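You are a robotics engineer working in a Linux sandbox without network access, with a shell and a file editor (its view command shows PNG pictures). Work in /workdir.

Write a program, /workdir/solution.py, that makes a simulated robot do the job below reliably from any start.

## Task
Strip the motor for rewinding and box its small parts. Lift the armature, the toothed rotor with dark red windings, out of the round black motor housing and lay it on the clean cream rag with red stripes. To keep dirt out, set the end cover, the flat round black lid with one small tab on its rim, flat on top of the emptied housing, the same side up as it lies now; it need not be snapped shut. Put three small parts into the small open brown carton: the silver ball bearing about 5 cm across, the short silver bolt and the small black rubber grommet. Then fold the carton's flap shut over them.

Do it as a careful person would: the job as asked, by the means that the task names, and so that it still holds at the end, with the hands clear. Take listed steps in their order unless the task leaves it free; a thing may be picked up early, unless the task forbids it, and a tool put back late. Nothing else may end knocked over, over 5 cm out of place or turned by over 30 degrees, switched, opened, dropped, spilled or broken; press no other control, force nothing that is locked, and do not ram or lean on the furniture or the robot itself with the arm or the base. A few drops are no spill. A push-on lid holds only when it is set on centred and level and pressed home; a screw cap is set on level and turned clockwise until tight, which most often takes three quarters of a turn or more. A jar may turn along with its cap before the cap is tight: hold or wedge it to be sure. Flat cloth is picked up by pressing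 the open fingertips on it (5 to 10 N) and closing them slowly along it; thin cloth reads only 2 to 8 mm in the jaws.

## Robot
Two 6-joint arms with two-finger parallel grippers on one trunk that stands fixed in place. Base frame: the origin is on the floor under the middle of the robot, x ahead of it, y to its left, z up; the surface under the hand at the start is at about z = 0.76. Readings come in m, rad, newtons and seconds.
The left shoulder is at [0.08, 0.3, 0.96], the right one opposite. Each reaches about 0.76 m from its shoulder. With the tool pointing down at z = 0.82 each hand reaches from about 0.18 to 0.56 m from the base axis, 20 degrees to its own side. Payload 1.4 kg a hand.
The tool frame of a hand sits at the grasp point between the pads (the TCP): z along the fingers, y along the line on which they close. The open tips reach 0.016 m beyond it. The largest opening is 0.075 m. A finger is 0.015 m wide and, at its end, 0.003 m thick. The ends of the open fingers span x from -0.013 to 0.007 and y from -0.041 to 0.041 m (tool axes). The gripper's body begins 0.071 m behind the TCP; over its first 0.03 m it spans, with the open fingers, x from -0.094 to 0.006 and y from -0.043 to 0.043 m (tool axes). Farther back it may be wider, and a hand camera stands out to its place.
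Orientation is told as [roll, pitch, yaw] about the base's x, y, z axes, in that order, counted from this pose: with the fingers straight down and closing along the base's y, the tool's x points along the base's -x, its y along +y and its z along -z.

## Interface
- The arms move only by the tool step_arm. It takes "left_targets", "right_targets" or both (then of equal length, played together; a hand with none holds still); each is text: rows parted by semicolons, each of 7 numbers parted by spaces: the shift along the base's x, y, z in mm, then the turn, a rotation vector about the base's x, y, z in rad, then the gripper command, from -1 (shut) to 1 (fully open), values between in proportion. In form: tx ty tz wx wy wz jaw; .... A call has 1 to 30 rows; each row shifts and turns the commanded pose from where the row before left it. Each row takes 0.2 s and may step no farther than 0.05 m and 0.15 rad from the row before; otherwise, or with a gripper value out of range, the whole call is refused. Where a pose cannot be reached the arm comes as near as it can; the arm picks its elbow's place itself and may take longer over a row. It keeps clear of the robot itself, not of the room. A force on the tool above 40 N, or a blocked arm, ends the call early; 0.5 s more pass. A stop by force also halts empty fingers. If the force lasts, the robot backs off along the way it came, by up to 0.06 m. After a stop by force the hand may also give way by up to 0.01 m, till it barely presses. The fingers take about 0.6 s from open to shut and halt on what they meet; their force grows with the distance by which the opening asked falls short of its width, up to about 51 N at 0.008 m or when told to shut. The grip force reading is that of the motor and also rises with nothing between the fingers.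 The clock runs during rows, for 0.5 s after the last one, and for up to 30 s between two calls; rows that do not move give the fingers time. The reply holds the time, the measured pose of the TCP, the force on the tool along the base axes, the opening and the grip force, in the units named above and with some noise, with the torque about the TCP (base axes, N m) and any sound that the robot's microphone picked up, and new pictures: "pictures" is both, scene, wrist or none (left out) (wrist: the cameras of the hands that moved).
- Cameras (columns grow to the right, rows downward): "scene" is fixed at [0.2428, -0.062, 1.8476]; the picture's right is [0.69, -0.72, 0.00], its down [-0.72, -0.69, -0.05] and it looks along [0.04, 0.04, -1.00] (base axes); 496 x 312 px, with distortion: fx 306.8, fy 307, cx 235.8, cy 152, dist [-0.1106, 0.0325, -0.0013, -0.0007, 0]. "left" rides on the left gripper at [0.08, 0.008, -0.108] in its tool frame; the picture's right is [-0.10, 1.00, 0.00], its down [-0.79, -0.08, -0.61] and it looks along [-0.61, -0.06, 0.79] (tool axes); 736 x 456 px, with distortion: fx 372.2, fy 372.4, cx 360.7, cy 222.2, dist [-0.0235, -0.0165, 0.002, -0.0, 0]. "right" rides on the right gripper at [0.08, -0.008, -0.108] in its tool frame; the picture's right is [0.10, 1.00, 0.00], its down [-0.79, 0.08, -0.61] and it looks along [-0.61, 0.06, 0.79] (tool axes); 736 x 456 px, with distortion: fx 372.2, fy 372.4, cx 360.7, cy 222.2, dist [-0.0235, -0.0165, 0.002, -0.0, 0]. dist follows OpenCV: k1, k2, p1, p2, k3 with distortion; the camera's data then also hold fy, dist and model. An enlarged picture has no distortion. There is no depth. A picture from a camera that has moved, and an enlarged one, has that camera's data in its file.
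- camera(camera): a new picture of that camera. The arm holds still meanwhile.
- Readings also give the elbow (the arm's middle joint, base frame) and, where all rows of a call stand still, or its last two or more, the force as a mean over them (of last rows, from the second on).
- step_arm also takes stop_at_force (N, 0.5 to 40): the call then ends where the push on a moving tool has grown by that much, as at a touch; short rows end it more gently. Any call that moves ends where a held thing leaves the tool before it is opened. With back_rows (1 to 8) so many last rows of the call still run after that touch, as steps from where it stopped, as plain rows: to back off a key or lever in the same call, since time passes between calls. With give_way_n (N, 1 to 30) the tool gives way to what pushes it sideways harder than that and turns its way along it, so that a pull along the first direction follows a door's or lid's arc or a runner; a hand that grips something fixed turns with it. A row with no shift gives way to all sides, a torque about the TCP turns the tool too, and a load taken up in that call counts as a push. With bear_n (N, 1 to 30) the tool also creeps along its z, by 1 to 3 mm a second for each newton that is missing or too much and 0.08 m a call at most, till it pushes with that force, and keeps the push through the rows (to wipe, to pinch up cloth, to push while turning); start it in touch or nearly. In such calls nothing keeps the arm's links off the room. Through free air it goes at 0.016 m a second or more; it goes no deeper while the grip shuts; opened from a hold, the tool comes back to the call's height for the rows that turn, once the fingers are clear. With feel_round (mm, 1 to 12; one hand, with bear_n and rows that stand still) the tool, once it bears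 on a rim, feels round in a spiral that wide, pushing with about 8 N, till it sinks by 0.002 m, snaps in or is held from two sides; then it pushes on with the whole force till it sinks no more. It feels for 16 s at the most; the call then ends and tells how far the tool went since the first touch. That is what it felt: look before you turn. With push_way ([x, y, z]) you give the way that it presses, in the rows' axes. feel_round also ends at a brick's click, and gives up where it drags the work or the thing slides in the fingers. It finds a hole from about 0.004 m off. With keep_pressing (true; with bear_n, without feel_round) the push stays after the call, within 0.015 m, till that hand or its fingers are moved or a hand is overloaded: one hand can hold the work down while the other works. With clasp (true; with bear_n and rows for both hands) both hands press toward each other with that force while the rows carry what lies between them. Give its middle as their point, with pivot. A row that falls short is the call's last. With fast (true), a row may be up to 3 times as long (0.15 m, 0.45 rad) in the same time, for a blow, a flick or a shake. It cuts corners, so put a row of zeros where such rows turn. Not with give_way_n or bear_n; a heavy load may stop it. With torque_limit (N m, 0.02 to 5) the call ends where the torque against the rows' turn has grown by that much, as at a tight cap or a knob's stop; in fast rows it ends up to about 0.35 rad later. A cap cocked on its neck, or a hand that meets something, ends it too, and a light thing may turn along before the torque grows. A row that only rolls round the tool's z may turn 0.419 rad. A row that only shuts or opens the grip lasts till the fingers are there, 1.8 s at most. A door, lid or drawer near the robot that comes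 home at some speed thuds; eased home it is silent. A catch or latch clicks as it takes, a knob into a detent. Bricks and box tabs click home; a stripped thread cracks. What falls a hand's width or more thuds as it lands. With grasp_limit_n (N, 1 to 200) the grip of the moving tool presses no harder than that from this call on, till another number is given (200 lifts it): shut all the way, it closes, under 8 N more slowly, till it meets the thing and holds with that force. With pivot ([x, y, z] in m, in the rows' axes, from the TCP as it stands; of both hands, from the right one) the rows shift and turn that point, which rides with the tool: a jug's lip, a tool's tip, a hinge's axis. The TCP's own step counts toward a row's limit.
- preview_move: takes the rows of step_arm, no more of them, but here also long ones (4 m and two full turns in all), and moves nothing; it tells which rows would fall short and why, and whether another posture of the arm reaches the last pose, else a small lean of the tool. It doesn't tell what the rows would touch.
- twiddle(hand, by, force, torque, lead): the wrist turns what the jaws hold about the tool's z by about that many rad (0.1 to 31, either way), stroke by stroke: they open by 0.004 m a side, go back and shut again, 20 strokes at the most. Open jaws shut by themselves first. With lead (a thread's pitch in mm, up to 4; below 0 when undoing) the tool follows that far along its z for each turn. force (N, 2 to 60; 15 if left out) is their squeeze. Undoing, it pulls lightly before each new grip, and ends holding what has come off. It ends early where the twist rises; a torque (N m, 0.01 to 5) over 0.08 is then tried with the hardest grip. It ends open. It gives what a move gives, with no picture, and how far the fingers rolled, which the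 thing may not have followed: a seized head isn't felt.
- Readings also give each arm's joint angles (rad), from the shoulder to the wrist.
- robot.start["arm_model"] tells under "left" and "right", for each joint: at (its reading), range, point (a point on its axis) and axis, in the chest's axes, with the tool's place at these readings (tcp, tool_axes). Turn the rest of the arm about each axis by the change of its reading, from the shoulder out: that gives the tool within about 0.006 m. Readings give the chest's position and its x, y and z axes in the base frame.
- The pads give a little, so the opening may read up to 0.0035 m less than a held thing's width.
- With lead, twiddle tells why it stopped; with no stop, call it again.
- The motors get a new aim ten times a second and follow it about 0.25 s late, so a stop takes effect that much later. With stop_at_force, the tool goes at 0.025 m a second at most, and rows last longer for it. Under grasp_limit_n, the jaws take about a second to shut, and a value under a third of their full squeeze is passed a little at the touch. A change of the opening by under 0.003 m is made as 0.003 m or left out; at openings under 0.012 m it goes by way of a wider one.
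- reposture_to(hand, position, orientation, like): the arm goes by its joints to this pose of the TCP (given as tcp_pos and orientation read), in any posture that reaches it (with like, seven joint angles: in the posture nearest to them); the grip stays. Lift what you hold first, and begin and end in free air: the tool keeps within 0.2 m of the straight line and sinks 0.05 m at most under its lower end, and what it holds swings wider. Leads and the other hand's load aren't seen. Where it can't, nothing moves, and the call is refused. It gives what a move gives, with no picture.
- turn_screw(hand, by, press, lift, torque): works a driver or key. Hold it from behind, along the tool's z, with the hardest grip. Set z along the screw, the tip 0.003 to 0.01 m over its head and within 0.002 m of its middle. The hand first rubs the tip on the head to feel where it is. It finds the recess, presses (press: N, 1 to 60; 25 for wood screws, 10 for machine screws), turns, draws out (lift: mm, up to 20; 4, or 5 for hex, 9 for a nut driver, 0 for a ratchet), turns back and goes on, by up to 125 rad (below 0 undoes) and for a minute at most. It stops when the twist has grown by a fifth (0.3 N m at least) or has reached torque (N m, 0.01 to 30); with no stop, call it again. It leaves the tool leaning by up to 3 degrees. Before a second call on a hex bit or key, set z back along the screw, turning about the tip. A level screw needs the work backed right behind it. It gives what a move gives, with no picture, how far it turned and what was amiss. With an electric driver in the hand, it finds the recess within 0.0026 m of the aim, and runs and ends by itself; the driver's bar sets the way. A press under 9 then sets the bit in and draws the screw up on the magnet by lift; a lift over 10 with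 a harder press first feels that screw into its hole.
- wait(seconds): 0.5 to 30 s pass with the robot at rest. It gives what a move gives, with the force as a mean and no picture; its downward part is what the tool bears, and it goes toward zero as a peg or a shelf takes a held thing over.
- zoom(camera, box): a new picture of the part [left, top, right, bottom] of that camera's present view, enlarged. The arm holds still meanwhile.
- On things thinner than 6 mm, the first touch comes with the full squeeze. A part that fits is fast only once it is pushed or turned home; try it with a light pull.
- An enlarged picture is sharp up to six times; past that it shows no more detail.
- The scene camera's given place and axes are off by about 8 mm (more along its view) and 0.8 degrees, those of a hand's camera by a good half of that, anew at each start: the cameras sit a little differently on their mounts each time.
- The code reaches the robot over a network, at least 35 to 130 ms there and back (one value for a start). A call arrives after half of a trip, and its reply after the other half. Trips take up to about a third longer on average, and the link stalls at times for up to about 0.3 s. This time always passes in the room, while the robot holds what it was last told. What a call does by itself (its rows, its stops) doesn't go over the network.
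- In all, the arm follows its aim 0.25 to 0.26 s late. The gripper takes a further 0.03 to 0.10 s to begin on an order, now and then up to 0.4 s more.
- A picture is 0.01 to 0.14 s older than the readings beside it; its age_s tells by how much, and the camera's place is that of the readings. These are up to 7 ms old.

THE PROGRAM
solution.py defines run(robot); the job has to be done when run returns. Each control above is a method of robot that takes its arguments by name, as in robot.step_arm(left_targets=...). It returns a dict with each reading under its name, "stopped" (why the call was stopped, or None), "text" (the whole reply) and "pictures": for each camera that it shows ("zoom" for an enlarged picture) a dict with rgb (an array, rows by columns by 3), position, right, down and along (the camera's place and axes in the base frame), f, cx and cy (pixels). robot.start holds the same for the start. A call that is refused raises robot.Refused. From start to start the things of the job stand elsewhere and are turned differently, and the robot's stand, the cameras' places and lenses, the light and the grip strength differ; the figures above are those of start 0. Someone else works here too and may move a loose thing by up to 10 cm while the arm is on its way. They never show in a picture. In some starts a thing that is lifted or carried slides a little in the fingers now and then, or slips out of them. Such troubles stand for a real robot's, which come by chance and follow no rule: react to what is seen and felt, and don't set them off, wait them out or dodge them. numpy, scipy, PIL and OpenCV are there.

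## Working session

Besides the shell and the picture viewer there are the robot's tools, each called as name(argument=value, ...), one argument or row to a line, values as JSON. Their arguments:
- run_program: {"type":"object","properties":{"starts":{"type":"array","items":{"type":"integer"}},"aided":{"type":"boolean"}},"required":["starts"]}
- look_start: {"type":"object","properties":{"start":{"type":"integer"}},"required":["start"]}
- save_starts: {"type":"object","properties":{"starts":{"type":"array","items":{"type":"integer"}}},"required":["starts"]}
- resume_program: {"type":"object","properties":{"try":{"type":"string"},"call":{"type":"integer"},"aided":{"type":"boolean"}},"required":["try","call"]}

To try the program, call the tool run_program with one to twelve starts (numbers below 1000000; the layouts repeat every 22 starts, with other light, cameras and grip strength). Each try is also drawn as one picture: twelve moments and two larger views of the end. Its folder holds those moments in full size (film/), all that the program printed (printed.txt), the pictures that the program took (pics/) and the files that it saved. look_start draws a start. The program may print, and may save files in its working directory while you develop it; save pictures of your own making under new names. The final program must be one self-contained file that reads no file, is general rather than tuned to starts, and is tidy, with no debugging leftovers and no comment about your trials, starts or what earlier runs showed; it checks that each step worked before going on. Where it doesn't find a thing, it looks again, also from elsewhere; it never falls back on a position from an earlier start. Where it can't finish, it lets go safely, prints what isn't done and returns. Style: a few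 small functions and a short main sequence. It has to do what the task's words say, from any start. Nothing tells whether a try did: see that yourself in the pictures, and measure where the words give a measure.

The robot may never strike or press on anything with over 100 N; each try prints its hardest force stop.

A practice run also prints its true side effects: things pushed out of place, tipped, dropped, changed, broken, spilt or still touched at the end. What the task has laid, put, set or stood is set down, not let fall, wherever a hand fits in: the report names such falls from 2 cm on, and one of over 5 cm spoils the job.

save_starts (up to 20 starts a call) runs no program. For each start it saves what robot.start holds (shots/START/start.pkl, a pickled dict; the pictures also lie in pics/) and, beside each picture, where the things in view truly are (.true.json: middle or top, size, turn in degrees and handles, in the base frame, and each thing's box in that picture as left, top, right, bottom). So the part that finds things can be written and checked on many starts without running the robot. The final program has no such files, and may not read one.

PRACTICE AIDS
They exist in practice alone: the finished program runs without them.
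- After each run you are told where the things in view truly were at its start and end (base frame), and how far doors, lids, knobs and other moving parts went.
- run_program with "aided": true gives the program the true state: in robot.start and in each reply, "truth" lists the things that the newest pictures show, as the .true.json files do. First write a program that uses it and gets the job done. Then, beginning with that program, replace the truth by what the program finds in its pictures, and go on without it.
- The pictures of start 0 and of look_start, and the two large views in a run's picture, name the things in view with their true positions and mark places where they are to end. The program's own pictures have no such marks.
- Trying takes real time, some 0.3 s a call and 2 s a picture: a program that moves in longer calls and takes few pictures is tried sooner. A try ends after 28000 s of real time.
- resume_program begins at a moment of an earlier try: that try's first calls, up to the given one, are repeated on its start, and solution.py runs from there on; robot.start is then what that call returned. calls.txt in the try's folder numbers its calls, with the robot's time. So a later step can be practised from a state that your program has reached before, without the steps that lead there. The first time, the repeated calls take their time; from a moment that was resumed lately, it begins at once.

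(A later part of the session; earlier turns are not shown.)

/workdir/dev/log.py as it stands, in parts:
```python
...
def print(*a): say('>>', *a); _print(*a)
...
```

```bash
cd /workdir && cat src/f_job.py
```

```text
# ---------------------------------------------------------------- the bench

Load = namedtuple("Load", "name points refuge")  # refuge: a tool pose at which it can be set down
PARTS = ("bearing", "bolt", "grommet")


class Bench:
    """The arms, and what is known of the things on the table."""

    def __init__(self, robot):
        self.robot, self.calibration = robot, Calibration(robot.start["pictures"]["scene"])
        self.arms = {side: Arm(robot, side, self.calibration) for side in SIDES}
        self.things, self.unseen, self.boxed = {}, set(KINDS), set()
        self.bars, self.let_downs, self.tried = {name: kind.least for name, kind in KINDS.items()}, [], []
        self.front, self.clutter, self.fold = 0.0, None, None

    def ready(self):
        return self.clutter is not None

    def get_ready(self):
        mosaic, views = calibrate(self.robot, list(self.arms.values()), self.calibration)
        self.front, clutter = front_edge(mosaic), find_clutter(mosaic, views)
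        for name in KINDS:
            if not self.locate(name, [mosaic]):
                self.locate(name, views)
        for name, thing in self.things.items():
            distance = cKDTree(points_of(name, thing)[:, :2]).query(clutter[:, :2])[0]
            clutter = clutter[distance > 0.012 + 0.3 * KINDS[name].shape[:, 2].max()]
        self.clutter = clutter[clutter[:, 0] > self.front + 0.02]

    def plausible(self, name, found):
        """On the table, and not the cover taken for the housing; each let-down at that place raises the bar."""
        if name == "housing" and "cover" in self.things and gap(found.place, self.things["cover"].place) < 0.03:
            return False
        let_downs = sum(other == name and gap(found.place, place) < 0.015 for other, place in self.let_downs)
        return found.place[0] > self.front + 0.004 and found.score >= self.bars[name] + 0.04 * let_downs

    def let_down(self, name, why):
        self.let_downs.append((name, self.things[name].place))
        raise Trouble(why)

    def search(self, name, sources, middle, half):
        """Of several pictures, two have to agree."""
        seen = [found for source in sources for found in KINDS[name].find(source, middle, half) if self.plausible(name, found)]
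        return best(found for found in seen if len(sources) == 1 or sum(gap(found.place, other.place) < 0.01 for other in seen) > 1)

    def locate(self, name, sources):
        """Look for a thing where it was, and then all over."""
        found = NOTHING
        if name in self.things:
            found = self.search(name, sources, self.things[name].place, 0.01 + 0.4 * KINDS[name].shape[:, 0].max())
        if not found.score:
            found = self.search(name, sources, WORK_MIDDLE, WORK_HALF)
        if not found.score:
            self.unseen.add(name)
            return False
        self.things[name] = found
        self.unseen.discard(name)
        return True

    def look_over(self):
        for arm in self.arms.values():
            arm.park()
        mosaic = survey(self.robot, self.calibration, WORK_MIDDLE, WORK_HALF)
        for name in KINDS:
            if name == "carton" and self.fold is not None:
                self.check_flap(mosaic)
            elif name in self.boxed:
                self.check_boxed(name, mosaic)
            elif not (name == "housing" and self.covered()):
                self.locate(name, [mosaic])

    def check_boxed(self, name, source):
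        """A part that is seen lying outside has not gone into the carton."""
        carton = self.things["carton"]
        found = self.search(name, [source], carton.place, 0.2)
        u, v, _ = apply(np.linalg.inv(pose_of(carton)), found.place)
        self.things.pop(name, None)
        if found.score > KINDS[name].least + 0.05 and box(u, v, 0.11, 0.085) > 0.005:
            self.things[name] = found

    def to_box(self):
        return [name for name in PARTS if name in self.things or name not in self.boxed]

    def check_flap(self, source):
        carton = self.things["carton"]
        fits = [(best(carton_fits(source, carton.place, 0.03, turns(5, 55, carton.yaw), fold)), fold)
                for fold in np.radians([12, 50, 90, 125, 150, 180])]
        found, self.fold = max(fits, key=lambda fit: fit[0].score)
        if found.score >= KINDS["carton"].least:
            self.things["carton"] = found
        else:
            self.fold = OPEN_FOLD
            self.locate("carton", [source])

    def covered(self):
        return "cover" in self.things and self.things["cover"].place[2] > TABLE + 0.02

    def need(self, name):
        """What the scene camera does not show is looked for with the hands' cameras."""
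        views = []
        for arm in self.arms.values():
            if name in self.unseen:
                views += look_around(arm)
                self.locate(name, views)
        if name in self.unseen:
            self.bars[name] = max(self.bars[name] - 0.05, 0.7 * KINDS[name].least)
            raise Trouble(f"the {name} is not in sight")
        return self.things[name]

    def room(self, *without):
        return cKDTree(np.concatenate(
            [self.clutter] + [points_of(name, thing) for name, thing in self.things.items() if name not in without]))

    def choose(self, ways, hindrance):
        """The cheapest way that the arm can go; one that has been tried counts as dearer."""
        ways = list(ways)
        queue = [(way.cost + strain(way.side, way.poses), index, False) for index, way in enumerate(ways)]
        heapq.heapify(queue)
        while queue and queue[0][0] < np.inf:
            cost, index, complete = heapq.heappop(queue)
            way = ways[index]
            if not complete:
                tries = sum(apart(way.poses[0], pose) < 0.02 for pose in self.tried)
                heapq.heappush(queue, (cost + hindrance(way) + 0.3 * tries, index, True))
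            elif self.arms[way.side].can_follow(lead_in(way.side, way.poses[0])[:3] + way.poses):
                return way._replace(cost=cost)
        return NO_WAY

    def hindrance(self, name):
        """For ways that begin and end with the fingers round this thing."""
        room, hand = self.room(name), hand_points(KINDS[name].opening)
        return lambda way: crowding(room, hand, lead_in(way.side, way.poses[0]) + way.poses
                                    + (lead_in(way.side, way.poses[-1]) if len(way.poses) > 1 else []))

    def free_spot(self, name):
        """A bare place that both arms reach."""
        spots = grid([self.front + 0.17, 0.04], [0.1, 0.12], TABLE, 0.01).reshape(-1, 3)
        free = np.minimum(self.room(name).query(spots + UP * 0.02)[0], 0.12)
        far = sum(np.clip(np.linalg.norm((spots - arm_base(side))[:, :2], axis=1) - 0.4, 0, None) for side in SIDES)
        return spots[np.argmax(free - 0.3 * far)]


# ---------------------------------------------------------------- handling

def grasps_of(name, thing):
    return KINDS[name].grasps(thing, KINDS[name].opening)


def track(name, view, thing):
    """The thing close to where it was. The cover's tab may be hidden; the bearing's size also tells its height."""
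    if name == "cover":
        return best(found for radius in (33.8, 34.8, 35.8)
                    for found in cover_tops(view, thing.place, 0.014, turns(1.5, 24, thing.yaw), radius))
    if name == "bearing":
        return best(found for z in TABLE + np.arange(-0.002, 0.007, 0.002)
                    for found in find_bearing(view, np.append(thing.place[:2], z), 0.022))
    return best(KINDS[name].find(view, thing.place, 0.018))


def sight(bench, arm, name, grasp):
    """Look at a thing with the hand's camera, and return the grasp for where it is now."""
    seen = track(name, arm.look(), bench.things[name])
    if seen.score < 0.8 * KINDS[name].least:
        bench.let_down(name, f"the {name} is not where it was")
    bench.things[name] = seen
    near = min((pose for _, pose in grasps_of(name, seen)), key=lambda pose: apart(pose, grasp))
    if apart(near, grasp) > 0.03:
        raise Trouble(f"the {name} has been turned")
    return near


def lookout(arm, name, thing, grasp, distance):
    """The hand turned as for the grasp, with the thing's top in sight just clear of the fingers."""
    top = thing.place + UP * KINDS[name].shape[:, 2].max()
    return in_reach(arm.side, frame(grasp[:3, :3], top + grasp[:3, :3] @ [0.45 * distance - 0.03, 0, -distance]))


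def close_in(bench, arm, name, grasp):
    """Look from afar and then from close by, until the looks agree."""
    afar = lookout(arm, name, bench.things[name], grasp, 0.095)
    arm.swing(aloft(arm.side, afar))
    arm.line(afar)
    grasp = sight(bench, arm, name, grasp)
    if name != "cover":
        arm.line(in_reach(arm.side, back(grasp, 0.06)))
    for _ in range(3):
        arm.line(lookout(arm, name, bench.things[name], grasp, 0.045) if name == "cover" else back(grasp, 0.035))
        before, grasp = grasp, sight(bench, arm, name, grasp)
        if apart(before, grasp) < 0.004:
            break
    return grasp


def pick_up(bench, name, way):
    arm, kind = bench.arms[way.side], KINDS[name]
    arm.width = kind.opening
    bench.tried.append(way.poses[0])
    grasp = close_in(bench, arm, name, way.poses[0])
    if name == "cover":
        arm.line(in_reach(arm.side, back(grasp, 0.06)))
    arm.ease(grasp)
    blocked = arm.pose()[2, 3] > grasp[2, 3] + 0.008
    if blocked or not kind.held[0] < arm.jaws(0, grasp_limit_n=kind.force) < kind.held[1]:
        arm.let_go(kind.opening)
        bench.let_down(name, f"the fingers missed the {name}")
    bench.boxed.discard(name)
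    arm.load = Load(name, apply(np.linalg.inv(grasp), points_of(name, bench.things[name])), grasp)
    return grasp


def holds(arm):
    return arm.reading("opening") > 0.0025


def check_hold(arm):
    if not holds(arm):
        raise Trouble(f"the {arm.load.name} has slipped out")


def plan_carry(bench, name, target):
    """A way to take a thing level to the target, and how to get its path from the grasp as it turns out."""
    thing = bench.things[name]
    rise, slant = rise_over(bench.room(name), name, thing, target), 0 if name == "armature" else 0.6

    def path(grasp, spin, shares=np.linspace(0, 1, 5)):
        # A small correction goes by the scene camera alone, which sees both of its ends alike.
        start = thing if gap(thing.place, target) < 0.03 else bench.things[name]
        return carry_path(grasp, start.place, target, spin, rise, slant, shares)
    ways = (Way(bias + 0.1 * abs(spin), side, path(grasp, spin), spin)
            for side, (bias, grasp) in product(SIDES, grasps_of(name, thing)) if strain(side, [grasp]) < np.inf
            for spin in turns(30, 270, np.radians(15)))
    return bench.choose(ways, bench.hindrance(name)), path


def carry(bench, name, target):
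    """Take a thing level to the target and set it down there."""
    bench.need(name)
    way, path = plan_carry(bench, name, target)
    if way is NO_WAY:
        raise Trouble(f"there is no way to carry the {name}")
    arm, grasp = bench.arms[way.side], pick_up(bench, name, way)
    _, lifted, *level, down = path(grasp, way.detail, [0, *steps_for(way.poses[1], way.poses[-2], 0.02, 0.1)])
    arm.line(between(grasp, lifted, 0.3), 0.005)
    arm.learn()
    arm.line(lifted, 0.008)
    if name == "armature":
        arm.load = arm.load._replace(refuge=down)
    arm.settle(0.004)
    arm.follow(level)
    arm.settle()
    check_hold(arm)
    arm.touch_down(down)
    arm.let_go(KINDS[name].opening)
    bench.things[name] = bench.things[name]._replace(place=target, yaw=bench.things[name].yaw + way.detail)


def mark_boxed(bench, name):
    bench.boxed.add(name)
    bench.things.pop(name, None)


def check_carton(arm, carton):
    """The carton has to fit the hand camera's picture where it was, and no better close by."""
    view = arm.look()
    here, close_by = (best(carton_fits(view, carton.place, half, turns(5, 20, carton.yaw), OPEN_FOLD)) for half in (0.016, 0.04))
    if here.score < max(0.3, close_by.score - 0.04):
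        raise Trouble("the carton is not where it was")


def drop_in(bench, arm):
    """Lower the load into the carton and let go of it there."""
    name, carton, release = arm.load.name, bench.things["carton"], arm.reading("opening") + 0.006
    way = bench.choose(ways_into(carton, hand_points(release), arm.load.points[::3]), lambda way: 0)
    if way is NO_WAY:
        raise Trouble("there is no way into the carton")
    above, *inside = way.poses
    arm.swing(aloft(arm.side, shifted(above, 0.045 * above[:3, 0])))
    check_carton(arm, carton)
    arm.line(shifted(above, 0.01 * UP))
    arm.settle()
    for pose in [above, *inside]:
        check_hold(arm)
        arm.learn()
        arm.line(pose, 0.008)
        if arm.miss() > 0.011:
            raise Trouble("the way into the carton is blocked")
    arm.let_go(release)
    mark_boxed(bench, name)
    for pose in [*inside[-2::-1], above]:
        arm.line(pose)


def recover(bench):
    """Free the hands: what they still hold is set down, and what fell over the carton's mouth lies in it."""
    for arm in bench.arms.values():
        if not arm.load:
            continue
        name, refuge = arm.load.name, arm.load.refuge
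        with suppress(Trouble):
            arm.jaws(0)
        if holds(arm):
            for move, pose in [(arm.line, aloft(arm.side, arm.goal)), (arm.swing, aloft(arm.side, refuge)), (arm.touch_down, refuge)]:
                with suppress(Trouble):
                    move(pose)
        elif name in PARTS and gap(arm.pose()[:3, 3], bench.things["carton"].place) < 0.08:
            mark_boxed(bench, name)
        with suppress(Trouble):
            arm.let_go(arm.reading("opening") + 0.012)


# ---------------------------------------------------------------- the job

def armature_on_rag(bench):
    offset = apply(np.linalg.inv(pose_of(bench.need("rag"))), bench.need("armature").place)
    return abs(offset[:2]).max() < 0.045


def lay_armature(bench):
    carry(bench, "armature", bench.need("rag").place)


def cover_on_housing(bench):
    return gap(bench.need("cover").place, bench.need("housing").place) < 0.005 and bench.covered()


def set_cover(bench):
    carry(bench, "cover", bench.need("housing").place + UP * HOUSING_HEIGHT)


def parts_boxed(bench):
    return not bench.to_box()


def box_part(bench):
    """The right hand boxes the next part; one that lies too far for it is first brought nearer."""
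    name, arm = bench.to_box()[0], bench.arms["right"]
    bench.need("carton")
    ways = (Way(bias, "right", [grasp]) for bias, grasp in grasps_of(name, bench.need(name)))
    way, spot = bench.choose(ways, bench.hindrance(name)), bench.free_spot(name)
    awkward = way.cost > 0.4 and gap(spot, bench.things[name].place) > 0.06
    if way is NO_WAY or awkward and plan_carry(bench, name, spot)[0].cost + 0.3 < way.cost:
        return carry(bench, name, spot)
    pick_up(bench, name, way)
    arm.withdraw()
    check_hold(arm)
    drop_in(bench, arm)


def flap_shut(bench):
    return bench.fold is not None and bench.fold > 3


def shut_flap(bench):
    carton, hand = bench.need("carton"), hand_points(0)
    room, body = bench.room(), cKDTree(apply(pose_of(carton), CARTON_BODY))
    way = bench.choose(ways_round_flap(carton), lambda way: (
        crowding(room, hand, lead_in(way.side, way.poses[0]) + way.poses[:1]) + crowding(body, hand, way.poses[1:])))
    if way is NO_WAY:
        raise Trouble("there is no way under the flap")
    bench.tried.append(way.poses[0])
    arm, rotation = bench.arms[way.side], way.poses[0][:3, :3]
    angles = np.radians([*range(-24, 126, 6), *range(126, 156, 2), 180])
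    under, *round_hinge, shut = flap_path(carton, rotation, way.detail, angles)
    shut = shifted(shut, UP * (TABLE + CARTON_HEIGHT - apply(shut, hand[hand[:, 2] > 0.01])[:, 2].min()))
    arm.width, bench.fold = 0, OPEN_FOLD
    top, _, hover, *_ = lead_in(arm.side, under)
    arm.swing(top)
    arm.line(hover)
    arm.settle()
    arm.line(under, 0.008)
    arm.line(round_hinge[0], 0.006)
    arm.learn()
    arm.follow(round_hinge)
    arm.learn()
    arm.line(shut, 0.001)
    arm.press_down()
    arm.line(shifted(shut, UP * 0.03))


JOB = [("find the things on the table", Bench.ready, Bench.get_ready, 3),
       ("lay the armature on the rag", armature_on_rag, lay_armature, 6),
       ("set the cover on the housing", cover_on_housing, set_cover, 6),
       ("put the bearing, the bolt and the grommet into the carton", parts_boxed, box_part, 16),
       ("fold the flap shut", flap_shut, shut_flap, 5)]


def accomplish(bench, done, act, attempts):
    """Act and look again until the step is seen to be done."""
    bench.tried = []
    for attempt in range(attempts + 1):
        try:
            if done(bench):
                return True
            if attempt < attempts:
                act(bench)
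        except Trouble as trouble:
            print(f"Setback: {trouble}.")
            recover(bench)
        bench.look_over()
    return False


def run(robot):
    bench = Bench(robot)
    for index, (_, *step) in enumerate(JOB):
        if not accomplish(bench, *step):
            print("Not done: " + "; ".join(task for task, *_ in JOB[index:]) + ".")
            return
    print("The job is done.")
```

```bash
cd /workdir && cat src/d_finding.py
```

```text
# ---------------------------------------------------------------- finding things

Found = namedtuple("Found", "score place yaw")  # place: the middle of the thing's foot
NOTHING = Found(0.0, np.zeros(3), 0.0)
WORK_MIDDLE, WORK_HALF = np.array([0.44, 0.1, TABLE]), np.array([0.25, 0.52])
HOUSING_HEIGHT, CARTON_HEIGHT = 0.046, 0.115
OPEN_FOLD = 0.2  # the open flap's angle over the level
NEAR = 0.05  # a search narrower than this follows a thing that is known to be there


def within(distance, limit):
    """Soft-edged mask, in millimetres."""
    return np.clip(0.5 + (limit - distance) / 1.5, 0, 1)


def box(u, v, length, width):
    """Distance from a rectangle's outline, below zero inside."""
    return np.maximum(abs(u) - length / 2, abs(v) - width / 2)


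def only(where, template):
    return np.where(where, template, np.nan)


def darkness(tint):
    light = tint.mean(2)
    return np.clip((0.62 - light / np.clip(np.percentile(light, 80), 0.55, 1.1)) / 0.3, 0, 1)


def redness(tint):
    return np.clip((tint[..., 0] - tint[..., 1]) / (tint.mean(2) + 0.1), 0, 0.4) / 0.4


def greyness(tint):
    return blur(np.clip(tint[..., 1:].mean(2) / 0.4, 0, 1) * (1 - redness(tint)), 1.5)


def specks(tint):
    light = np.log(tint.mean(2) + 0.1)
    return np.clip(light - blur(light, 4), -0.1, 0.5) / 0.3


def sparks(tint):
    """Small bright spots on a dark ground."""
    light = np.log(tint.mean(2) + 0.1).astype(np.float32)
    ground = cv2.morphologyEx(light, cv2.MORPH_OPEN, np.ones((9, 9)))
    return np.clip(blur(np.minimum(light - ground, 0.5) * (ground < -0.43), 1) / 0.25, 0, 1)


def grooves(tint):
    """Narrow strips that are darker than what lies on both sides."""
    light = np.log(tint.mean(2) + 0.05).astype(np.float32)
    ground = cv2.morphologyEx(light, cv2.MORPH_CLOSE, cv2.getStructuringElement(cv2.MORPH_ELLIPSE, (11, 11)))
    return np.clip((ground - light) / 0.6, 0, 1)


def warmth(tint):
    return blur((tint[..., 0] - tint[..., 2]) / (tint.mean(2) + 0.1), 1)


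def brownness(tint):
    return np.clip(warmth(tint) / 0.2, 0, 1)


def edges(tint):
    slopes = np.gradient(blur(np.log(tint.mean(2) + 0.1), 0.8))
    return np.clip(np.hypot(*slopes) / 0.06, 0, 1)


def glints(tint):
    return blur(edges(tint), 1) * (1 - blur(darkness(tint), 2))


def steel(tint):
    """Colder in colour than what lies around, and not black."""
    shade = np.clip(128 + 400 * warmth(tint), 0, 255).astype(np.uint8)
    return np.clip((cv2.medianBlur(shade, 35).astype(np.float32) - shade - 6) / 26, 0, 1) * within(15, 100 * tint.mean(2))


def silhouette(u, v, sight, sections):
    """Distance from the outline of a solid; its level sections are given as rise: distance(u, v)."""
    shares = {rise: rise / (sight[2] - rise) for rise in sections}
    return np.min([sections[rise]((u + share * sight[0]) / (1 + share), (v + share * sight[1]) / (1 + share))
                   for rise, share in shares.items()], 0)


def correlate(image, seen, template):
    """Normalised correlation that leaves out what is not in sight, and is low on faint things."""
    def total(values, kernel):
        return cv2.filter2D(values.astype(np.float32), -1, kernel.astype(np.float32), borderType=cv2.BORDER_CONSTANT)
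    mask, template, image = np.isfinite(template), np.nan_to_num(template), image * seen
    count = np.maximum(total(seen, mask), 1)
    a, b = total(image, mask) / count, total(seen, template) / count
    own, other = total(image ** 2, mask) / count - a * a, total(seen, template ** 2) / count - b * b
    spread = template[mask].var()
    scores = (total(image, template) / count - a * b) / np.sqrt((own.clip(0) + 0.1 * spread) * other.clip(spread))
    return scores * np.clip(count / mask.sum() / 0.65, 0, 1)


def match(source, middle, half, height, step, size, paint, yaws=(0.0,), count=1):
    """Best places and turns at which a painted pattern fits what the source sees at this height over the middle."""
    points = grid(middle, np.add(half, size), middle[2], step)
    colours, weights = source.sample(points + UP * height)
    tint, seen = colours / source.wood, weights > 0
    sight = source.pose[:3, 3] - middle - UP * height
    offsets, images, layers = grid((0, 0), size, 0, step) * 1000, {}, []
    for yaw in yaws:
        u, v, _ = np.moveaxis(offsets @ turn(UP * yaw), -1, 0)
        parts = []
        for feature, template in paint(u, v, 1000 * sight @ turn(UP * yaw)):
            if feature not in images:
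                images[feature] = feature(tint)
            parts.append(correlate(images[feature], seen, template))
        layers.append(np.mean(parts, 0))
    edge, found = round(size / step), []
    scores, which = (f(layers, 0)[edge:-edge, edge:-edge] for f in (np.max, np.argmax))
    for _ in range(count):
        score, cell = peak(scores)
        i, j = np.unravel_index(scores.argmax(), scores.shape)
        if cell is not None:
            found.append(Found(float(score), points[edge, edge] + step * np.append(cell, 0), yaws[which[i, j]]))
        scores[max(i - edge, 0):i + edge + 1, max(j - edge, 0):j + edge + 1] = -1
    return found


def best(candidates):
    return max(candidates, key=lambda found: found.score, default=NOTHING)


def dark_cylinders(source, middle, half, radius, height, count):
    def disc(u, v, _):
        return [(darkness, only(np.hypot(u, v) < radius + 11, within(np.hypot(u, v), radius + 2)))]

    def outline(u, v, sight):
        rises = np.linspace(-height / 2, height / 2, 9)
        distance = silhouette(u, v, sight, dict.fromkeys(rises, lambda u, v: np.hypot(u, v) - radius))
        return [(darkness, only((distance < 5) & (distance > -10), within(distance, 0)))]
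    return [fine for rough in match(source, middle, np.add(half, 0.006), height / 2000, 0.002, radius / 1000 + 0.012, disc, count=count)
            for fine in match(source, rough.place, 0.014, height / 2000, 0.001, (radius + height / 2 + 8) / 1000, outline)]


def alone(source, found, radius):
    """Mark a small thing down by how much is going on, or is out of sight, right around it."""
    points = grid(found.place, radius + 0.01, TABLE + 0.005, 0.001)
    colours, weights = source.sample(points)
    ring, tint = abs(np.linalg.norm((points - found.place)[..., :2], axis=2) - radius) < 0.005, colours / source.wood
    unrest = np.where(weights > 0, edges(tint) + brownness(tint) + darkness(tint), 1.5)[ring].mean()
    return found._replace(score=found.score - 0.4 * max(unrest - 0.2, 0))


def find_armature(source, middle, half):
    """It may lean, so the place is taken under the commutator, between the windings and the shaft's top."""
    def windings(u, v, _):
        r = np.hypot(u, v)
        return [(redness, only((r > 20) & (r < 40), within(r, 31)))]

    def shaft(u, v, _):
        return [(greyness, only(np.hypot(u, v) < 16, within(np.hypot(u, v), 10.5)))]

    def upright(body):
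        top = best(match(source, body.place, 0.02, 0.0615, 0.001, 0.017, shaft))
        return body._replace(place=0.25 * body.place + 0.75 * top.place) if top.score > 0.35 else body
    return [upright(body) for body in match(source, middle, half, 0.037, 0.001, 0.04, windings, count=2)]


def find_housing(source, middle, half):
    return dark_cylinders(source, middle, half, 48, 46, 3)


def find_grommet(source, middle, half):
    if np.max(half) < NEAR:
        return dark_cylinders(source, middle, half, 12, 22, 1)
    return [alone(source, found, 0.026) for found in dark_cylinders(source, middle, half, 12, 22, 8)]


def find_bearing(source, middle, half):
    def seal(u, v, _):
        r = np.hypot(u, v)
        return [(grooves, only((r > 11) & (r < 26), within(abs(r - 18.2), 3)))]
    return match(source, middle, half, 0.015, 0.001, 0.027, seal, count=3)


def cover_tops(source, middle, half, yaws, radius=35.7):
    def screws(u, v, _):
        off = np.hypot(np.maximum(abs(u), abs(v)) - radius, np.minimum(abs(u), abs(v)))
        return [(sparks, only(off < 7, within(off, 2)))]
    return match(source, middle, half, 0.0285, 0.0007, 0.044, screws, yaws)


def find_cover(source, middle, half):
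    """The cover's axis by its four screws, with the yaw toward its tab."""
    def tab(u, v, _):
        outline, eyelet = box(u - 60, v, 24, 21), np.hypot(u - 60, v)
        return [(darkness, only((np.hypot(u, v) > 58) & (outline < 8), within(outline, 0))),
                (sparks, only(eyelet < 8, within(abs(eyelet - 4.2), 1)))]
    return [Found(min(disc.score + 0.1, top.score, side.score + 0.2), top.place, side.yaw)
            for disc in dark_cylinders(source, middle, half, 47, 29, 4)
            for top in cover_tops(source, disc.place, 0.012, turns(1.5, 90))
            for side in match(source, top.place, 0.007, 0.016, 0.001, 0.082, tab, turns(90, about=top.yaw))]


def find_bolt(source, middle, half):
    """The yaw runs from the head to the tip."""
    def blob(u, v, _):
        r = np.hypot(u, v)
        return [(feature, only((r < 6) | (abs(r - 15) < 4), within(r, 8))) for feature in (steel, glints)]

    def section(head, shank):
        return lambda u, v: np.minimum(box(u + 6.8, v, 4.4, head), box(u - 2, v, 14, shank))

    def shape(u, v, sight):
        outline = silhouette(u, v, sight, {-3: section(6, 2), -2: section(9, 6), 0: section(11, 6),
                                           2: section(9, 2), 4: section(5, -9)})
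        return [(steel, only(outline < 6, within(outline, 0)))]
    if np.max(half) < NEAR:
        return match(source, middle, half, 0.005, 0.0006, 0.021, shape, turns(7.5))
    return [alone(source, fine._replace(score=min(fine.score, rough.score + 0.1)), 0.024)
            for rough in match(source, middle, half, 0.005, 0.001, 0.02, blob, count=10)
            for fine in find_bolt(source, rough.place, 0.01)]


def find_rag(source, middle, half):
    def stripes(u, v, _):
        return [(redness, only((abs(abs(v) - 70) < 22) & (abs(u) < 115), within(box(u, abs(v) - 70, 187, 12), 0)))]
    return match(source, middle, half, 0.002, 0.003, 0.15, stripes, turns(5, 180))


def carton_fits(source, middle, half, yaws, fold):
    """The carton near a place, with its flap to the left of the yaw and folded up by this angle."""
    def shape(u, v, sight):
        slant, length = np.sin(fold) * sight[0] / sight[2], np.cos(fold) - np.sin(fold) * sight[1] / sight[2] + 1e-6
        rim = box(u, v, 107, 82)
        flap = box(u + slant * np.clip((v - 42) / length, 0, 49), v - 42 - 24.5 * length, 101, 49 * abs(length))
        return [(specks, only((rim > -8) & (rim < 1.5), within(abs(rim), 1.7))),
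                (brownness, only((rim < 0) | (flap < 0), within(rim, 0) * within(-flap, 0))),
                (edges, only((flap < 5) & (flap > -14) & (abs(v - 42) > 6 * abs(length)), within(abs(flap), 2)))]
    return [best([rough, *match(source, rough.place, 0.006, CARTON_HEIGHT, 0.001, 0.11, shape, turns(0.5, 7, rough.yaw))])
            for rough in match(source, middle, half, CARTON_HEIGHT, 0.002, 0.11, shape, yaws)]


def find_carton(source, middle, half):
    def blob(u, v, _):
        return [(brownness, only(np.hypot(u, v) < 100, within(np.hypot(u, v), 55)))]
    if np.max(half) < NEAR:
        return carton_fits(source, middle, half, turns(5), OPEN_FOLD)
    return [found for spot in match(source, middle, half, CARTON_HEIGHT, 0.005, 0.1, blob, count=3)
            for found in carton_fits(source, spot.place, 0.045, turns(5), OPEN_FOLD)]


def find_clutter(mosaic, views):
    """Points of the dark things that stand on the table: what nearly every picture shows as dark."""
    level = grid(BENCH_MIDDLE, BENCH_HALF, TABLE, 0.005)
    heights, rises = np.zeros(level.shape[:2], np.float32), np.arange(0.01, 0.16, 0.01)
    for rise in rises:
        seen, bright = 0, 0
        for source in [mosaic, *views]:
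            colours, weights = source.sample(level + UP * rise)
            seen, bright = seen + (weights > 0), bright + (weights > 0) * ((colours / source.wood).mean(2) > 0.52)
        heights[(seen >= 3) & (bright <= 0.2 * seen) & (heights > rise - 0.025)] = rise
    heights = cv2.medianBlur(heights, 3)
    return np.concatenate([level[heights > rise - 0.001] + UP * (rise - lower) for rise in rises for lower in (0, 0.005)])


def front_edge(mosaic):
    """How far ahead the table begins."""
    points = grid([0.28, 0.1], [0.12, 0.35], TABLE, 0.003)
    colours, weights = mosaic.sample(points)
    bright = ((colours / mosaic.wood).mean(2) > 0.75).sum(1) > 0.3 * (weights > 0).sum(1)
    return points[~bright, 0, 0].max(initial=0.16)
```

```bash
cd /workdir && ls runs | tail -30 && cat dev/log.py && cat dev/sub.py && cat dev/rec.py && ls runs/033_start122 && tail -80 runs/033_start122/log.txt
```

```text
030_start19
030_start2
030_start20
030_start21
030_start9
031_start110
031_start111
031_start112
031_start113
031_start114
031_start115
031_start116
031_start117
031_start118
031_start119
031_start120
031_start121
032_start112
033_start122
033_start123
033_start124
033_start125
033_start126
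033_start127
033_start128
033_start129
033_start130
033_start131
033_start134
033_start139

# ---- development logging
import pickle, time, traceback
np.set_printoptions(precision=2, suppress=True, linewidth=200)
NAMES = dict(armature='motor armature', cover='motor end cover', housing='motor housing', bearing='old bearing', bolt='short bolt', grommet='rubber grommet', carton='small open carton', rag='clean cream rag', flap='carton flap')
TRUTH, RECORDS, G = {}, [], {}
_print = print
def say(*a):
    with open('log.txt', 'a') as f: _print('[%3d %4.0f]' % (G['spy'].n, G['spy'].clock), *a, file=f)
def print(*a): say('>>', *a); _print(*a)
class Spy:
    def __init__(s, r): s.r, s.n, s.clock, s.last = r, 0, 0, []
    def __getattr__(s, k):
        a = getattr(s.r, k)
        if k in ('start', 'Refused'): return a
        def f(**kw):
            s.n += 1; r = a(**kw); s.clock = r.get('clock', s.clock); s.last = s.last[-2:] + [r]
            for l in r['text'].split('\n'):
                if 'heard' in l or 'out of reach' in l or 'fall short' in l: say('   !', l[:150])
            if r.get('stopped'): say('   ! STOP', r['stopped'])
            if r.get('pictures'):
                for t in r.get('truth', []):
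                    for n, full in NAMES.items():
                        if t['name'] == full:
                            o = TRUTH.get(n); TRUTH[n] = t
                            key = lambda t: (np.array(t['centre']) * 1000).round().astype(int).tolist() + [t.get('yaw'), t.get('tilt'), t.get('now')]
                            if o and (np.linalg.norm(np.subtract(o['centre'], t['centre'])) > 0.0025 or abs(o.get('tilt', 0) - t.get('tilt', 0)) > 2 or abs(o.get('now', 0) - t.get('now', 0)) > 2):
                                say('   ~', n, key(o), '->', key(t))
                            elif o: TRUTH[n] = dict(t, centre=o['centre'], tilt=o.get('tilt', 0), now=o.get('now', 0), exact=t['centre'])
            return r
        return f
def peek():
    if 'truth' in G['spy'].r.start: G['spy'].camera(camera='scene')
def describe(source):
    vs = source.views if isinstance(source, Mosaic) else [source]
    return dict(wood=source.wood, views=[dict(sum=int(v.rgb.sum()), pose=v.pose, lens=v.lens, dist=v.dist, free=cv2.imencode('.png', v.free)[1]) for v in vs], mosaic=isinstance(source, Mosaic))
def wrap_finder(name, find):
    def f(source, middle, half):
        F = sorted(find(source, middle, half), key=lambda x: -x.score)
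        RECORDS.append(dict(name=name, n=G['spy'].n, source=describe(source), middle=middle, half=half, found=[tuple(x) for x in F], truth={k: dict(v) for k, v in TRUTH.items()}))
        scene = isinstance(source, Mosaic)
        if scene and name in G['bench'].boxed:
            if F and F[0].score > KINDS[name].least - 0.05: say('   boxed?', name, F[0])
        elif scene and (np.max(half) > 0.05 or not F or F[0].score < KINDS[name].least + 0.1):
            say('  ', 'scene' if scene else source.side, name, 'all' if np.max(half) > 0.05 else 'near', ['%.2f (%d,%d) %d' % (x.score, *(x.place - (middle if np.max(half) < 0.05 else 0))[:2] * 1000, np.degrees(x.yaw)) for x in F[:2]])
        return F
    return f
for _n in KINDS: KINDS[_n] = KINDS[_n]._replace(find=wrap_finder(_n, KINDS[_n].find))
def hook(owner, name, before=None, after=None):
    f = getattr(owner, name) if isinstance(owner, type) else globals()[name]
    def g(*a, **k):
        if before: before(*a, **k)
        r = f(*a, **k)
        if after: after(r, *a, **k)
        return r
    setattr(owner, name, g) if isinstance(owner, type) else globals().__setitem__(name, g)
def err(arm): return 'miss %s %s' % (((arm.pose() - arm.goal)[:3, 3] * 1000).round(1), np.degrees(turn_between(arm.goal, arm.pose())).round(1))
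def wayd(w):
    if w is NO_WAY: return 'NONE'
    z = w.poses[0][:3, 2]; return '%s cost %.2f slope %.2f detail %s joints %s' % (w.side, w.cost, np.arccos(-z[2]), w.detail and round(float(w.detail), 3), joints_for(w.side, w.poses[0]))
hook(Bench, '__init__', after=lambda r, b, robot: G.update(bench=b))
def _tracked(r, name, view, thing):
    RECORDS.append(dict(name='t_' + name, thing=tuple(thing), n=G['spy'].n, source=describe(view), middle=thing.place, half=0.018, found=[tuple(r)], truth={k: dict(v) for k, v in TRUTH.items()}))
    say('  ', view.side, name, '%.2f' % r.score, ((r.place - thing.place)[:2] * 1000).round().astype(int), int(np.degrees(r.yaw - thing.yaw)))
hook(None, 'track', after=_tracked)
def _cf(r, source, middle, half, yaws, fold):
    if not isinstance(source, Mosaic) and half in (0.016, 0.04): _tracked(best(r), 'carton', source, G['bench'].things['carton'])
hook(None, 'carton_fits', after=_cf)
hook(Arm, 'press_down', before=lambda arm: (peek(), G.update(g=arm.goal, e=err(arm), n0=G['spy'].n, f=arm.reading('force'))), after=lambda r, arm: say('touch', G['e'], 'steps', G['spy'].n - G['n0'] - 1, ((arm.pose() - G['g'])[:3, 3] * 1000).round(1), G['f'], G['spy'].last[-2][arm.side + '_force']))
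hook(Bench, 'locate', after=lambda r, b, name, sources: (len(sources) > 1 or not r) and say('   locate', name, len(sources), r and b.things[name]))
hook(Bench, 'choose', after=lambda r, *a, **k: say('way', wayd(r)))
hook(Bench, 'check_flap', after=lambda r, b, s: say('fold', np.degrees(b.fold), b.things['carton'].score))
hook(Arm, 'jaws', after=lambda r, arm, w, **k: (say('jaws', w, '->', r, arm.reading('grip_force'), err(arm)), k and peek()))
hook(Arm, 'let_go', before=lambda arm, w: arm.load and arm.load.name in PARTS and peek())
hook(None, 'pick_up', before=lambda b, n, w: say('PICK', n))
def _save(bench, done, act, attempts):
    index = [j[1] for j in JOB].index(done); say('== STEP', index, JOB[index][0])
    cal = bench.calibration
    st = dict(n=G['spy'].n, index=index, cal=dict(values=cal.values, wood=cal.wood, whole=cal.whole.__dict__), arms={s: {k: v for k, v in a.__dict__.items() if k not in ('robot', 'calibration', 'reply', 'load')} for s, a in bench.arms.items()},
              bench={k: v for k, v in bench.__dict__.items() if k not in ('robot', 'calibration', 'arms', 'things')}, things={k: tuple(v) for k, v in bench.things.items()}, truth=TRUTH)
    pickle.dump(st, open('ck_%d.pkl' % index, 'wb'))
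hook(None, 'accomplish', before=_save)
RESUME = FRESH = None
_run = run
def run(robot):
    G['spy'] = robot = Spy(robot); t0 = time.process_time()
    try:
        if RESUME is None: _run(robot)
        else:
            st = pickle.load(open('/workdir/runs/' + RESUME, 'rb')); robot.n = st['n']; TRUTH.update(st['truth'])
            cal = Calibration.__new__(Calibration); cal.__dict__.update(st['cal']); w = View.__new__(View); w.__dict__.update(cal.whole); cal.whole = w
            b = Bench.__new__(Bench); b.__dict__.update(st['bench'], robot=robot, calibration=cal, arms={}, things={k: Found(*v) for k, v in st['things'].items()})
            for s, d in st['arms'].items():
                a = b.arms[s] = Arm.__new__(Arm); a.__dict__.update(d, robot=robot, calibration=cal, reply=robot.start, load=None)
            G['bench'] = b
            b.__dict__.setdefault('bars', {n: k.least for n, k in KINDS.items()})
            if FRESH:
                for a in b.arms.values(): a.take_stock(); a.width = a.reading('opening')
                b.look_over()
            for _, *step in JOB[st['index']:]:
                if not accomplish(b, *step): print('Not done'); break
            else: print('The job is done.')
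    except Exception:
        print(traceback.format_exc())
    pickle.dump(RECORDS, open('records.pkl', 'wb'))
    print('cpu %.0f' % (time.process_time() - t0))
def sub(p,*pairs):
    s=open(p).read()
    for a,b in pairs:
        assert s.count(a)==1,(p,a,s.count(a)); s=s.replace(a,b)
    open(p,'w').write(s)
exec(open('/workdir/dev/off.py').read())
_IDX={}
def index(run):
    if run not in _IDX:
        p=f'/workdir/runs/{run}/index.pkl'
        try: _IDX[run]=pickle.load(open(p,'rb'))
        except FileNotFoundError:
            _IDX[run]={int(np.array(Image.open(f).convert('RGB')).sum()):f for f in glob.glob(f'/workdir/runs/{run}/pics/*.png')}
            pickle.dump(_IDX[run],open(p,'wb'))
    return _IDX[run]
def source_of(run,d):
    vs=[]
    for x in d['views']:
        v=View.__new__(View); v.file=index(run)[x['sum']]; v.rgb=np.array(Image.open(v.file).convert('RGB'))
        v.pose,v.lens,v.dist,v.free=x['pose'],x['lens'],x['dist'],cv2.imdecode(x['free'],0); v.wood=d['wood']; vs.append(v)
    return Mosaic(vs,d['wood']) if d['mosaic'] else vs[0]
def records(run,name=None,scene=None):
    R=pickle.load(open(f'/workdir/runs/{run}/records.pkl','rb'))
    return [dict(r,run=run) for r in R if (name is None or r['name']==name) and (scene is None or r['source']['mosaic']==scene)]
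def src_of(r): return source_of(r['run'],r['source'])
def patch(s,place,half=0.03,z=0.005,step=0.00025):
    c,w=s.sample(grid(place,half,TABLE+z,step)); return topview(np.clip(c/s.wood*190,0,255)*(0.4+0.6*(w>0))[...,None])
def tiles(ims,cols,p='/workdir/tmp/a.png'):
    ims=list(ims)
    while len(ims)%cols: ims.append(ims[0]*0)
    save(np.vstack([np.hstack(ims[i:i+cols]) for i in range(0,len(ims),cols)]),p)
calls.txt
ck_0.pkl
ck_1.pkl
ck_2.pkl
ck_3.pkl
film
film.png
log.txt
pics
printed.txt
records.pkl
solution.py
[174  261] touch miss [-0.5  1.1  7.3] [ 0.3  0.3 -0.1] steps 1 [-0.7  1.4  7.6] [1.2, -2.9, 5.3] [1.0, -0.1, 6.7]
[175  263] jaws 0.03 -> 0.0297 0.0 miss [-0.1  0.3  0.8] [-0.1  0.2  0. ]
[194  273] way right cost 0.00 slope 0.00 detail None joints [0.72 0.51 2.04 0.59 0.   1.41]
[194  273] PICK bearing
[197  288]    right bearing 0.89 [1 1] 0
[200  291]    right bearing 0.88 [1 0] 0
[203  295] jaws 0 -> 0.0174 58.0 miss [2.6 2.7 3.5] [ 0.8 -0.2  0.3]
[205  299]    ! heard: thud
[205  299]    ! STOP stopped in row 7 (right hand): the held thing left the tool; the commanded pose is now the measured one
[205  299] >> Setback: the right arm stopped: stopped in row 7 (right hand): the held thing left the tool; the commanded pose is now the measured one.
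[206  300]    ! heard: thud
[206  300] jaws 0 -> 0.0 42.1 miss [-0.2 -0.1 -0.5] [-0.2 -0.   0. ]
[207  302] jaws 0.012 -> 0.012 0.0 miss [ 0.  -0.2 -0.5] [-0.2 -0.   0. ]
[225  309]    scene bearing near ['0.02 (7,-7) 0']
[225  309]    scene bearing all ['0.54 (425,248) 0', '0.35 (601,301) 0']
[225  309]    locate bearing 1 False
[244  355]    locate bearing 9 False
[263  396]    locate bearing 18 False
[263  396] >> Setback: the bearing is not in sight.
[278  396]    scene bearing near ['0.02 (-8,8) 0', '0.01 (-8,-19) 0']
[278  396]    scene bearing all ['0.54 (425,248) 0', '0.34 (601,301) 0']
[278  396]    locate bearing 1 False
[297  445]    locate bearing 9 False
[316  485]    locate bearing 18 False
[316  485] >> Setback: the bearing is not in sight.
[331  485]    scene bearing near ['0.02 (8,-7) 0']
[331  485]    scene bearing all ['0.54 (425,248) 0', '0.34 (601,301) 0']
[331  485]    locate bearing 1 False
[350  535]    locate bearing 9 False
[369  576]    locate bearing 18 False
[369  576] >> Setback: the bearing is not in sight.
[384  576]    scene bearing near ['0.02 (-8,8) 0']
[384  576]    scene bearing all ['0.54 (425,248) 0', '0.35 (601,301) 0']
[384  576] way NONE
[384  576] way NONE
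[384  576] >> Setback: there is no way to carry the bearing.
[399  576]    scene bearing near ['0.55 (0,0) 0']
[399  576] way NONE
[399  576] way NONE
[399  576] >> Setback: there is no way to carry the bearing.
[414  576]    scene bearing near ['0.55 (0,0) 0']
[414  576] way NONE
[414  576] way NONE
[414  576] >> Setback: there is no way to carry the bearing.
[429  576]    scene bearing near ['0.54 (0,0) 0']
[429  576] way NONE
[429  576] way NONE
[429  576] >> Setback: there is no way to carry the bearing.
[444  576]    scene bearing near ['0.55 (0,0) 0']
[444  576] way NONE
[444  576] way NONE
[444  576] >> Setback: there is no way to carry the bearing.
[459  576]    scene bearing near ['0.55 (0,0) 0']
[459  576] way NONE
[459  576] way NONE
[459  576] >> Setback: there is no way to carry the bearing.
[474  576]    scene bearing near ['0.55 (0,0) 0']
[474  576] way NONE
[474  576] way NONE
[474  576] >> Setback: there is no way to carry the bearing.
[489  576]    scene bearing near ['0.55 (0,0) 0']
[489  576] way NONE
[489  576] way NONE
[489  576] >> Setback: there is no way to carry the bearing.
[504  576]    scene bearing near ['0.55 (0,0) 0']
[504  576] way NONE
[504  576] way NONE
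[504  576] >> Setback: there is no way to carry the bearing.
[519  576]    scene bearing near ['0.55 (0,0) 0']
[519  576] way NONE
[519  576] way NONE
[519  576] >> Setback: there is no way to carry the bearing.
[534  576]    scene bearing near ['0.55 (0,0) 0']
[534  576] way NONE
[534  576] way NONE
[534  576] >> Setback: there is no way to carry the bearing.
[549  576]    scene bearing near ['0.55 (0,0) 0']
[564  576]    scene bearing near ['0.54 (0,0) 0']
[564  576] >> Not done: put the bearing, the bolt and the grommet into the carton; fold the flap shut.
[564  576] >> cpu 187
```

```bash
cd /workdir && grep -n "slipped\|left the tool" runs/0{2[5-9],3}*_start*/log.txt | grep -v Setback | cut -c1-150; echo; for d in runs/03[13]_start*; do echo $d $(grep -A8 "PICK" $d/log.txt | grep -c PICK); done | head -30; sed -n '/STEP 3/,/205  299/p' runs/033_start122/log.txt; sed -n 160,210p runs/033_start122/calls.txt | cut -c1-260
```

```text
runs/028_start3/log.txt:25:[120  186]    ! STOP stopped in row 1 (left hand): the held thing left the tool; the commanded pose is now the measured one
runs/030_start19/log.txt:16:[ 88  147]    ! STOP stopped in row 1 (left hand): the held thing left the tool; the commanded pose is now the measured on
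runs/030_start21/log.txt:36:[178  251]    ! STOP stopped in row 5 (right hand): the held thing left the tool; the commanded pose is now the measured o
runs/031_start112/log.txt:17:[ 92  152]    ! STOP stopped in row 9 (left hand): the held thing left the tool; the commanded pose is now the measured o
runs/031_start118/log.txt:24:[127  197]    ! STOP stopped in row 6 (left hand): the held thing left the tool; the commanded pose is now the measured o
runs/031_start118/log.txt:41:[191  282]    ! STOP stopped in row 6 (right hand): the held thing left the tool; the commanded pose is now the measured 
runs/031_start120/log.txt:47:[228  307]    ! STOP stopped in row 5 (right hand): the held thing left the tool; the commanded pose is now the measured 
runs/033_start122/log.txt:42:[205  299]    ! STOP stopped in row 7 (right hand): the held thing left the tool; the commanded pose is now the measured 
runs/033_start129/log.txt:24:[127  187]    ! STOP stopped in row 6 (left hand): the held thing left the tool; the commanded pose is now the measured o
runs/033_start129/log.txt:33:[159  225]    ! STOP stopped in row 6 (left hand): the held thing left the tool; the commanded pose is now the measured o

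runs/031_start110 5
runs/031_start111 5
runs/031_start112 11
runs/031_start113 6
runs/031_start114 8
runs/031_start115 6
runs/031_start116 9
runs/031_start117 13
runs/031_start118 8
runs/031_start119 5
runs/031_start120 9
runs/031_start121 10
runs/033_start122 4
runs/033_start123 6
runs/033_start124 5
runs/033_start125 6
runs/033_start126 7
runs/033_start127 7
runs/033_start128 8
runs/033_start129 9
runs/033_start130 5
runs/033_start131 6
runs/033_start134 8
runs/033_start139 6
[154  218] == STEP 3 put the bearing, the bolt and the grommet into the carton
[155  218] way right cost 0.98 slope 0.55 detail None joints [ 1.24  1.2   0.8   0.6  -0.1   0.16]
[156  218] way left cost 0.00 slope 0.00 detail 0.0 joints [-0.27  0.2   2.52  0.43  0.    1.12]
[157  218] way left cost 0.00 slope 0.00 detail 0.0 joints [-0.27  0.2   2.52  0.43  0.    1.12]
[157  218] PICK bearing
[160  235]    left bearing 0.89 [2 1] 0
[163  238]    left bearing 0.86 [ 1 -1] 0
[166  247] jaws 0 -> 0.0184 58.1 miss [-0.9  0.1  2.4] [0.2 0.6 0.3]
[174  261] touch miss [-0.5  1.1  7.3] [ 0.3  0.3 -0.1] steps 1 [-0.7  1.4  7.6] [1.2, -2.9, 5.3] [1.0, -0.1, 6.7]
[175  263] jaws 0.03 -> 0.0297 0.0 miss [-0.1  0.3  0.8] [-0.1  0.2  0. ]
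[194  273] way right cost 0.00 slope 0.00 detail None joints [0.72 0.51 2.04 0.59 0.   1.41]
[194  273] PICK bearing
[197  288]    right bearing 0.89 [1 1] 0
[200  291]    right bearing 0.88 [1 0] 0
[203  295] jaws 0 -> 0.0174 58.0 miss [2.6 2.7 3.5] [ 0.8 -0.2  0.3]
[205  299]    ! heard: thud
160 234.7 s step_arm
161 236.2 s step_arm
162 237.4 s step_arm
163 238.2 s step_arm
164 239.5 s step_arm
165 241.2 s step_arm
166 247.2 s step_arm
167 248.6 s step_arm
168 250.2 s step_arm
169 255.0 s step_arm
170 255.8 s step_arm
171 257.3 s step_arm
172 258.9 s step_arm
173 260.1 s step_arm
174 260.9 s step_arm
175 262.7 s step_arm
176 264.6 s step_arm
177 266.8 s step_arm
178 273.4 s step_arm
179 273.5 s zoom
180 273.6 s zoom
181 273.7 s zoom
182 273.9 s zoom
183 274.0 s zoom
184 274.1 s zoom
185 274.2 s zoom
186 274.3 s zoom
187 274.4 s zoom
188 274.5 s zoom
189 274.6 s zoom
190 274.8 s zoom
191 274.9 s zoom
192 275.0 s zoom
193 275.1 s zoom
194 279.9 s preview_move
195 284.7 s step_arm
196 286.7 s step_arm
197 287.5 s step_arm
198 288.8 s step_arm
199 290.0 s step_arm
200 290.9 s step_arm
201 292.1 s step_arm
202 293.8 s step_arm
203 295.2 s step_arm
204 297.0 s step_arm
205 298.8 s step_arm
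206 300.0 s step_arm
207 301.5 s step_arm
208 303.3 s step_arm
209 304.3 s step_arm
210 309.1 s step_arm
```

```bash
cd /workdir && cp solution.py tmp/solution_033.py && cat > solution.py <<'E'
def run(robot):
    r = robot.camera(camera="right")
    print(r["right_opening"], r["right_grip_force"], r["right_tcp_pos"], r["right_orientation"])
    r = robot.camera(camera="scene")
    for t in r.get("truth", []):
        if "bearing" in t["name"]: print(t)
E
```

```text
(no output)
```

resume_program(
  try="033_start122",
  call=204,
  aided=true,
)

```text
start 122: the program crashed; ended at 297 s after 1 calls; force stops 0; side effects: old bearing is still touched; picture: runs/034_start122/film.png
truly, at the start (base frame, m): motor armature middle [0.43, 0.23, 0.797], turned -90.0 degrees; clean cream rag middle [0.373, 0.438, 0.761], its own corners [[0.266, 0.535, 0.761], [0.275, 0.338, 0.761], [0.473, 0.345, 0.762], [0.465, 0.542, 0.761]], 100% lying open; motor end cover middle [0.418, 0.065, 0.774], turned 3.0 degrees; motor housing middle [0.43, 0.224, 0.783], turned -90.0 degrees; old bearing middle [0.254, 0.282, 0.767], turned -85.0 degrees; small open carton middle [0.396, -0.222, 0.817], turned 168.0 degrees; rubber grommet middle [0.245, 0.087, 0.771], turned -128.0 degrees; short bolt middle [0.327, 0.164, 0.764], turned -80.0 degrees; carton flap middle [0.382, -0.288, 0.881], turned to 11.2 degrees (shut 180.0, open 0.0); compressor shaft middle [0.604, 0.347, 0.904], turned to -0.0 degrees (shut 0.0, open 360.0); compressor pulley seat middle [0.604, 0.347, 0.863], turned to 0.0 degrees (shut 0.0, open 360.0); air-con compressor middle [0.622, 0.345, 0.833], turned -90.0 degrees; small pry bar middle [0.675, 0.291, 0.767], turned 4.0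 degrees; grey screwdriver middle [0.648, 0.061, 0.776], turned -13.0 degrees; extension bar middle [0.648, 0.101, 0.768], turned -22.0 degrees; small spanner middle [0.71, 0.238, 0.765], turned -30.0 degrees
truly, at the end (base frame, m): motor armature middle [0.368, 0.437, 0.794], turned -87.0 degrees; clean cream rag middle [0.373, 0.438, 0.761], its own corners [[0.266, 0.535, 0.761], [0.275, 0.338, 0.761], [0.473, 0.345, 0.762], [0.465, 0.542, 0.761]], 100% lying open; motor end cover middle [0.427, 0.24, 0.82], turned 4.0 degrees; motor housing middle [0.43, 0.225, 0.783], turned -90.0 degrees; old bearing middle [0.293, -0.038, 0.828], turned -88.0 degrees; small open carton middle [0.396, -0.222, 0.817], turned 168.0 degrees; rubber grommet middle [0.245, 0.087, 0.771], turned -128.0 degrees; short bolt middle [0.327, 0.164, 0.764], turned -80.0 degrees; carton flap middle [0.382, -0.288, 0.881], turned to 11.2 degrees (shut 180.0, open 0.0); grey screwdriver middle [0.648, 0.061, 0.776], turned -13.0 degrees; extension bar middle [0.648, 0.101, 0.768], turned -22.0 degrees; ball-pein hammer middle [0.652, -0.06, 0.777], turned -25.0 degrees; blue screwdriver middle [0.67, -0.033, 0.774], turned 157.0 degrees
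truly, parts that move: carton flap turns from 180 (shut) to 0 (open) degrees: 11.2 at the start, 11.2 to 11.2 on the way, 11.2 at the end; compressor shaft turns from 0 (shut) to 360 (open) degrees: -0 at the start, -0 to -0 on the way, -0 at the end; compressor pulley seat turns from 0 (shut) to 360 (open) degrees: 0 at the start, 0 to 0 on the way, 0 at the end
Traceback (most recent call last):
  File "solution.py", line 3, in run
    print(r["right_opening"], r["right_grip_force"], r["right_tcp_pos"], r["right_orientation"])
          ~^^^^^^^^^^^^^^^^^
KeyError: 'right_opening'
```

```bash
cd /workdir && ls runs/034_start122/pics; ls runs/033_start122/pics | sed -n '60,110p' | tr '\n' ' '
```

```text
236_right.json
236_right.png
056_right.png 059_right.json 059_right.png 061_right.json 061_right.png 064_right.json 064_right.png 066_right.json 066_right.png 069_right.json 069_right.png 071_right.json 071_right.png 074_zoom.json 074_zoom.png 076_zoom.json 076_zoom.png 077_zoom.json 077_zoom.png 078_zoom.json 078_zoom.png 079_zoom.json 079_zoom.png 080_zoom.json 080_zoom.png 081_zoom.json 081_zoom.png 082_zoom.json 082_zoom.png 083_zoom.json 083_zoom.png 084_zoom.json 084_zoom.png 085_zoom.json 085_zoom.png 086_zoom.json 086_zoom.png 087_zoom.json 087_zoom.png 088_zoom.json 088_zoom.png 089_zoom.json 089_zoom.png 094_left.json 094_left.png 098_left.json 098_left.png 120_zoom.json 120_zoom.png 121_zoom.json 121_zoom.png 
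```

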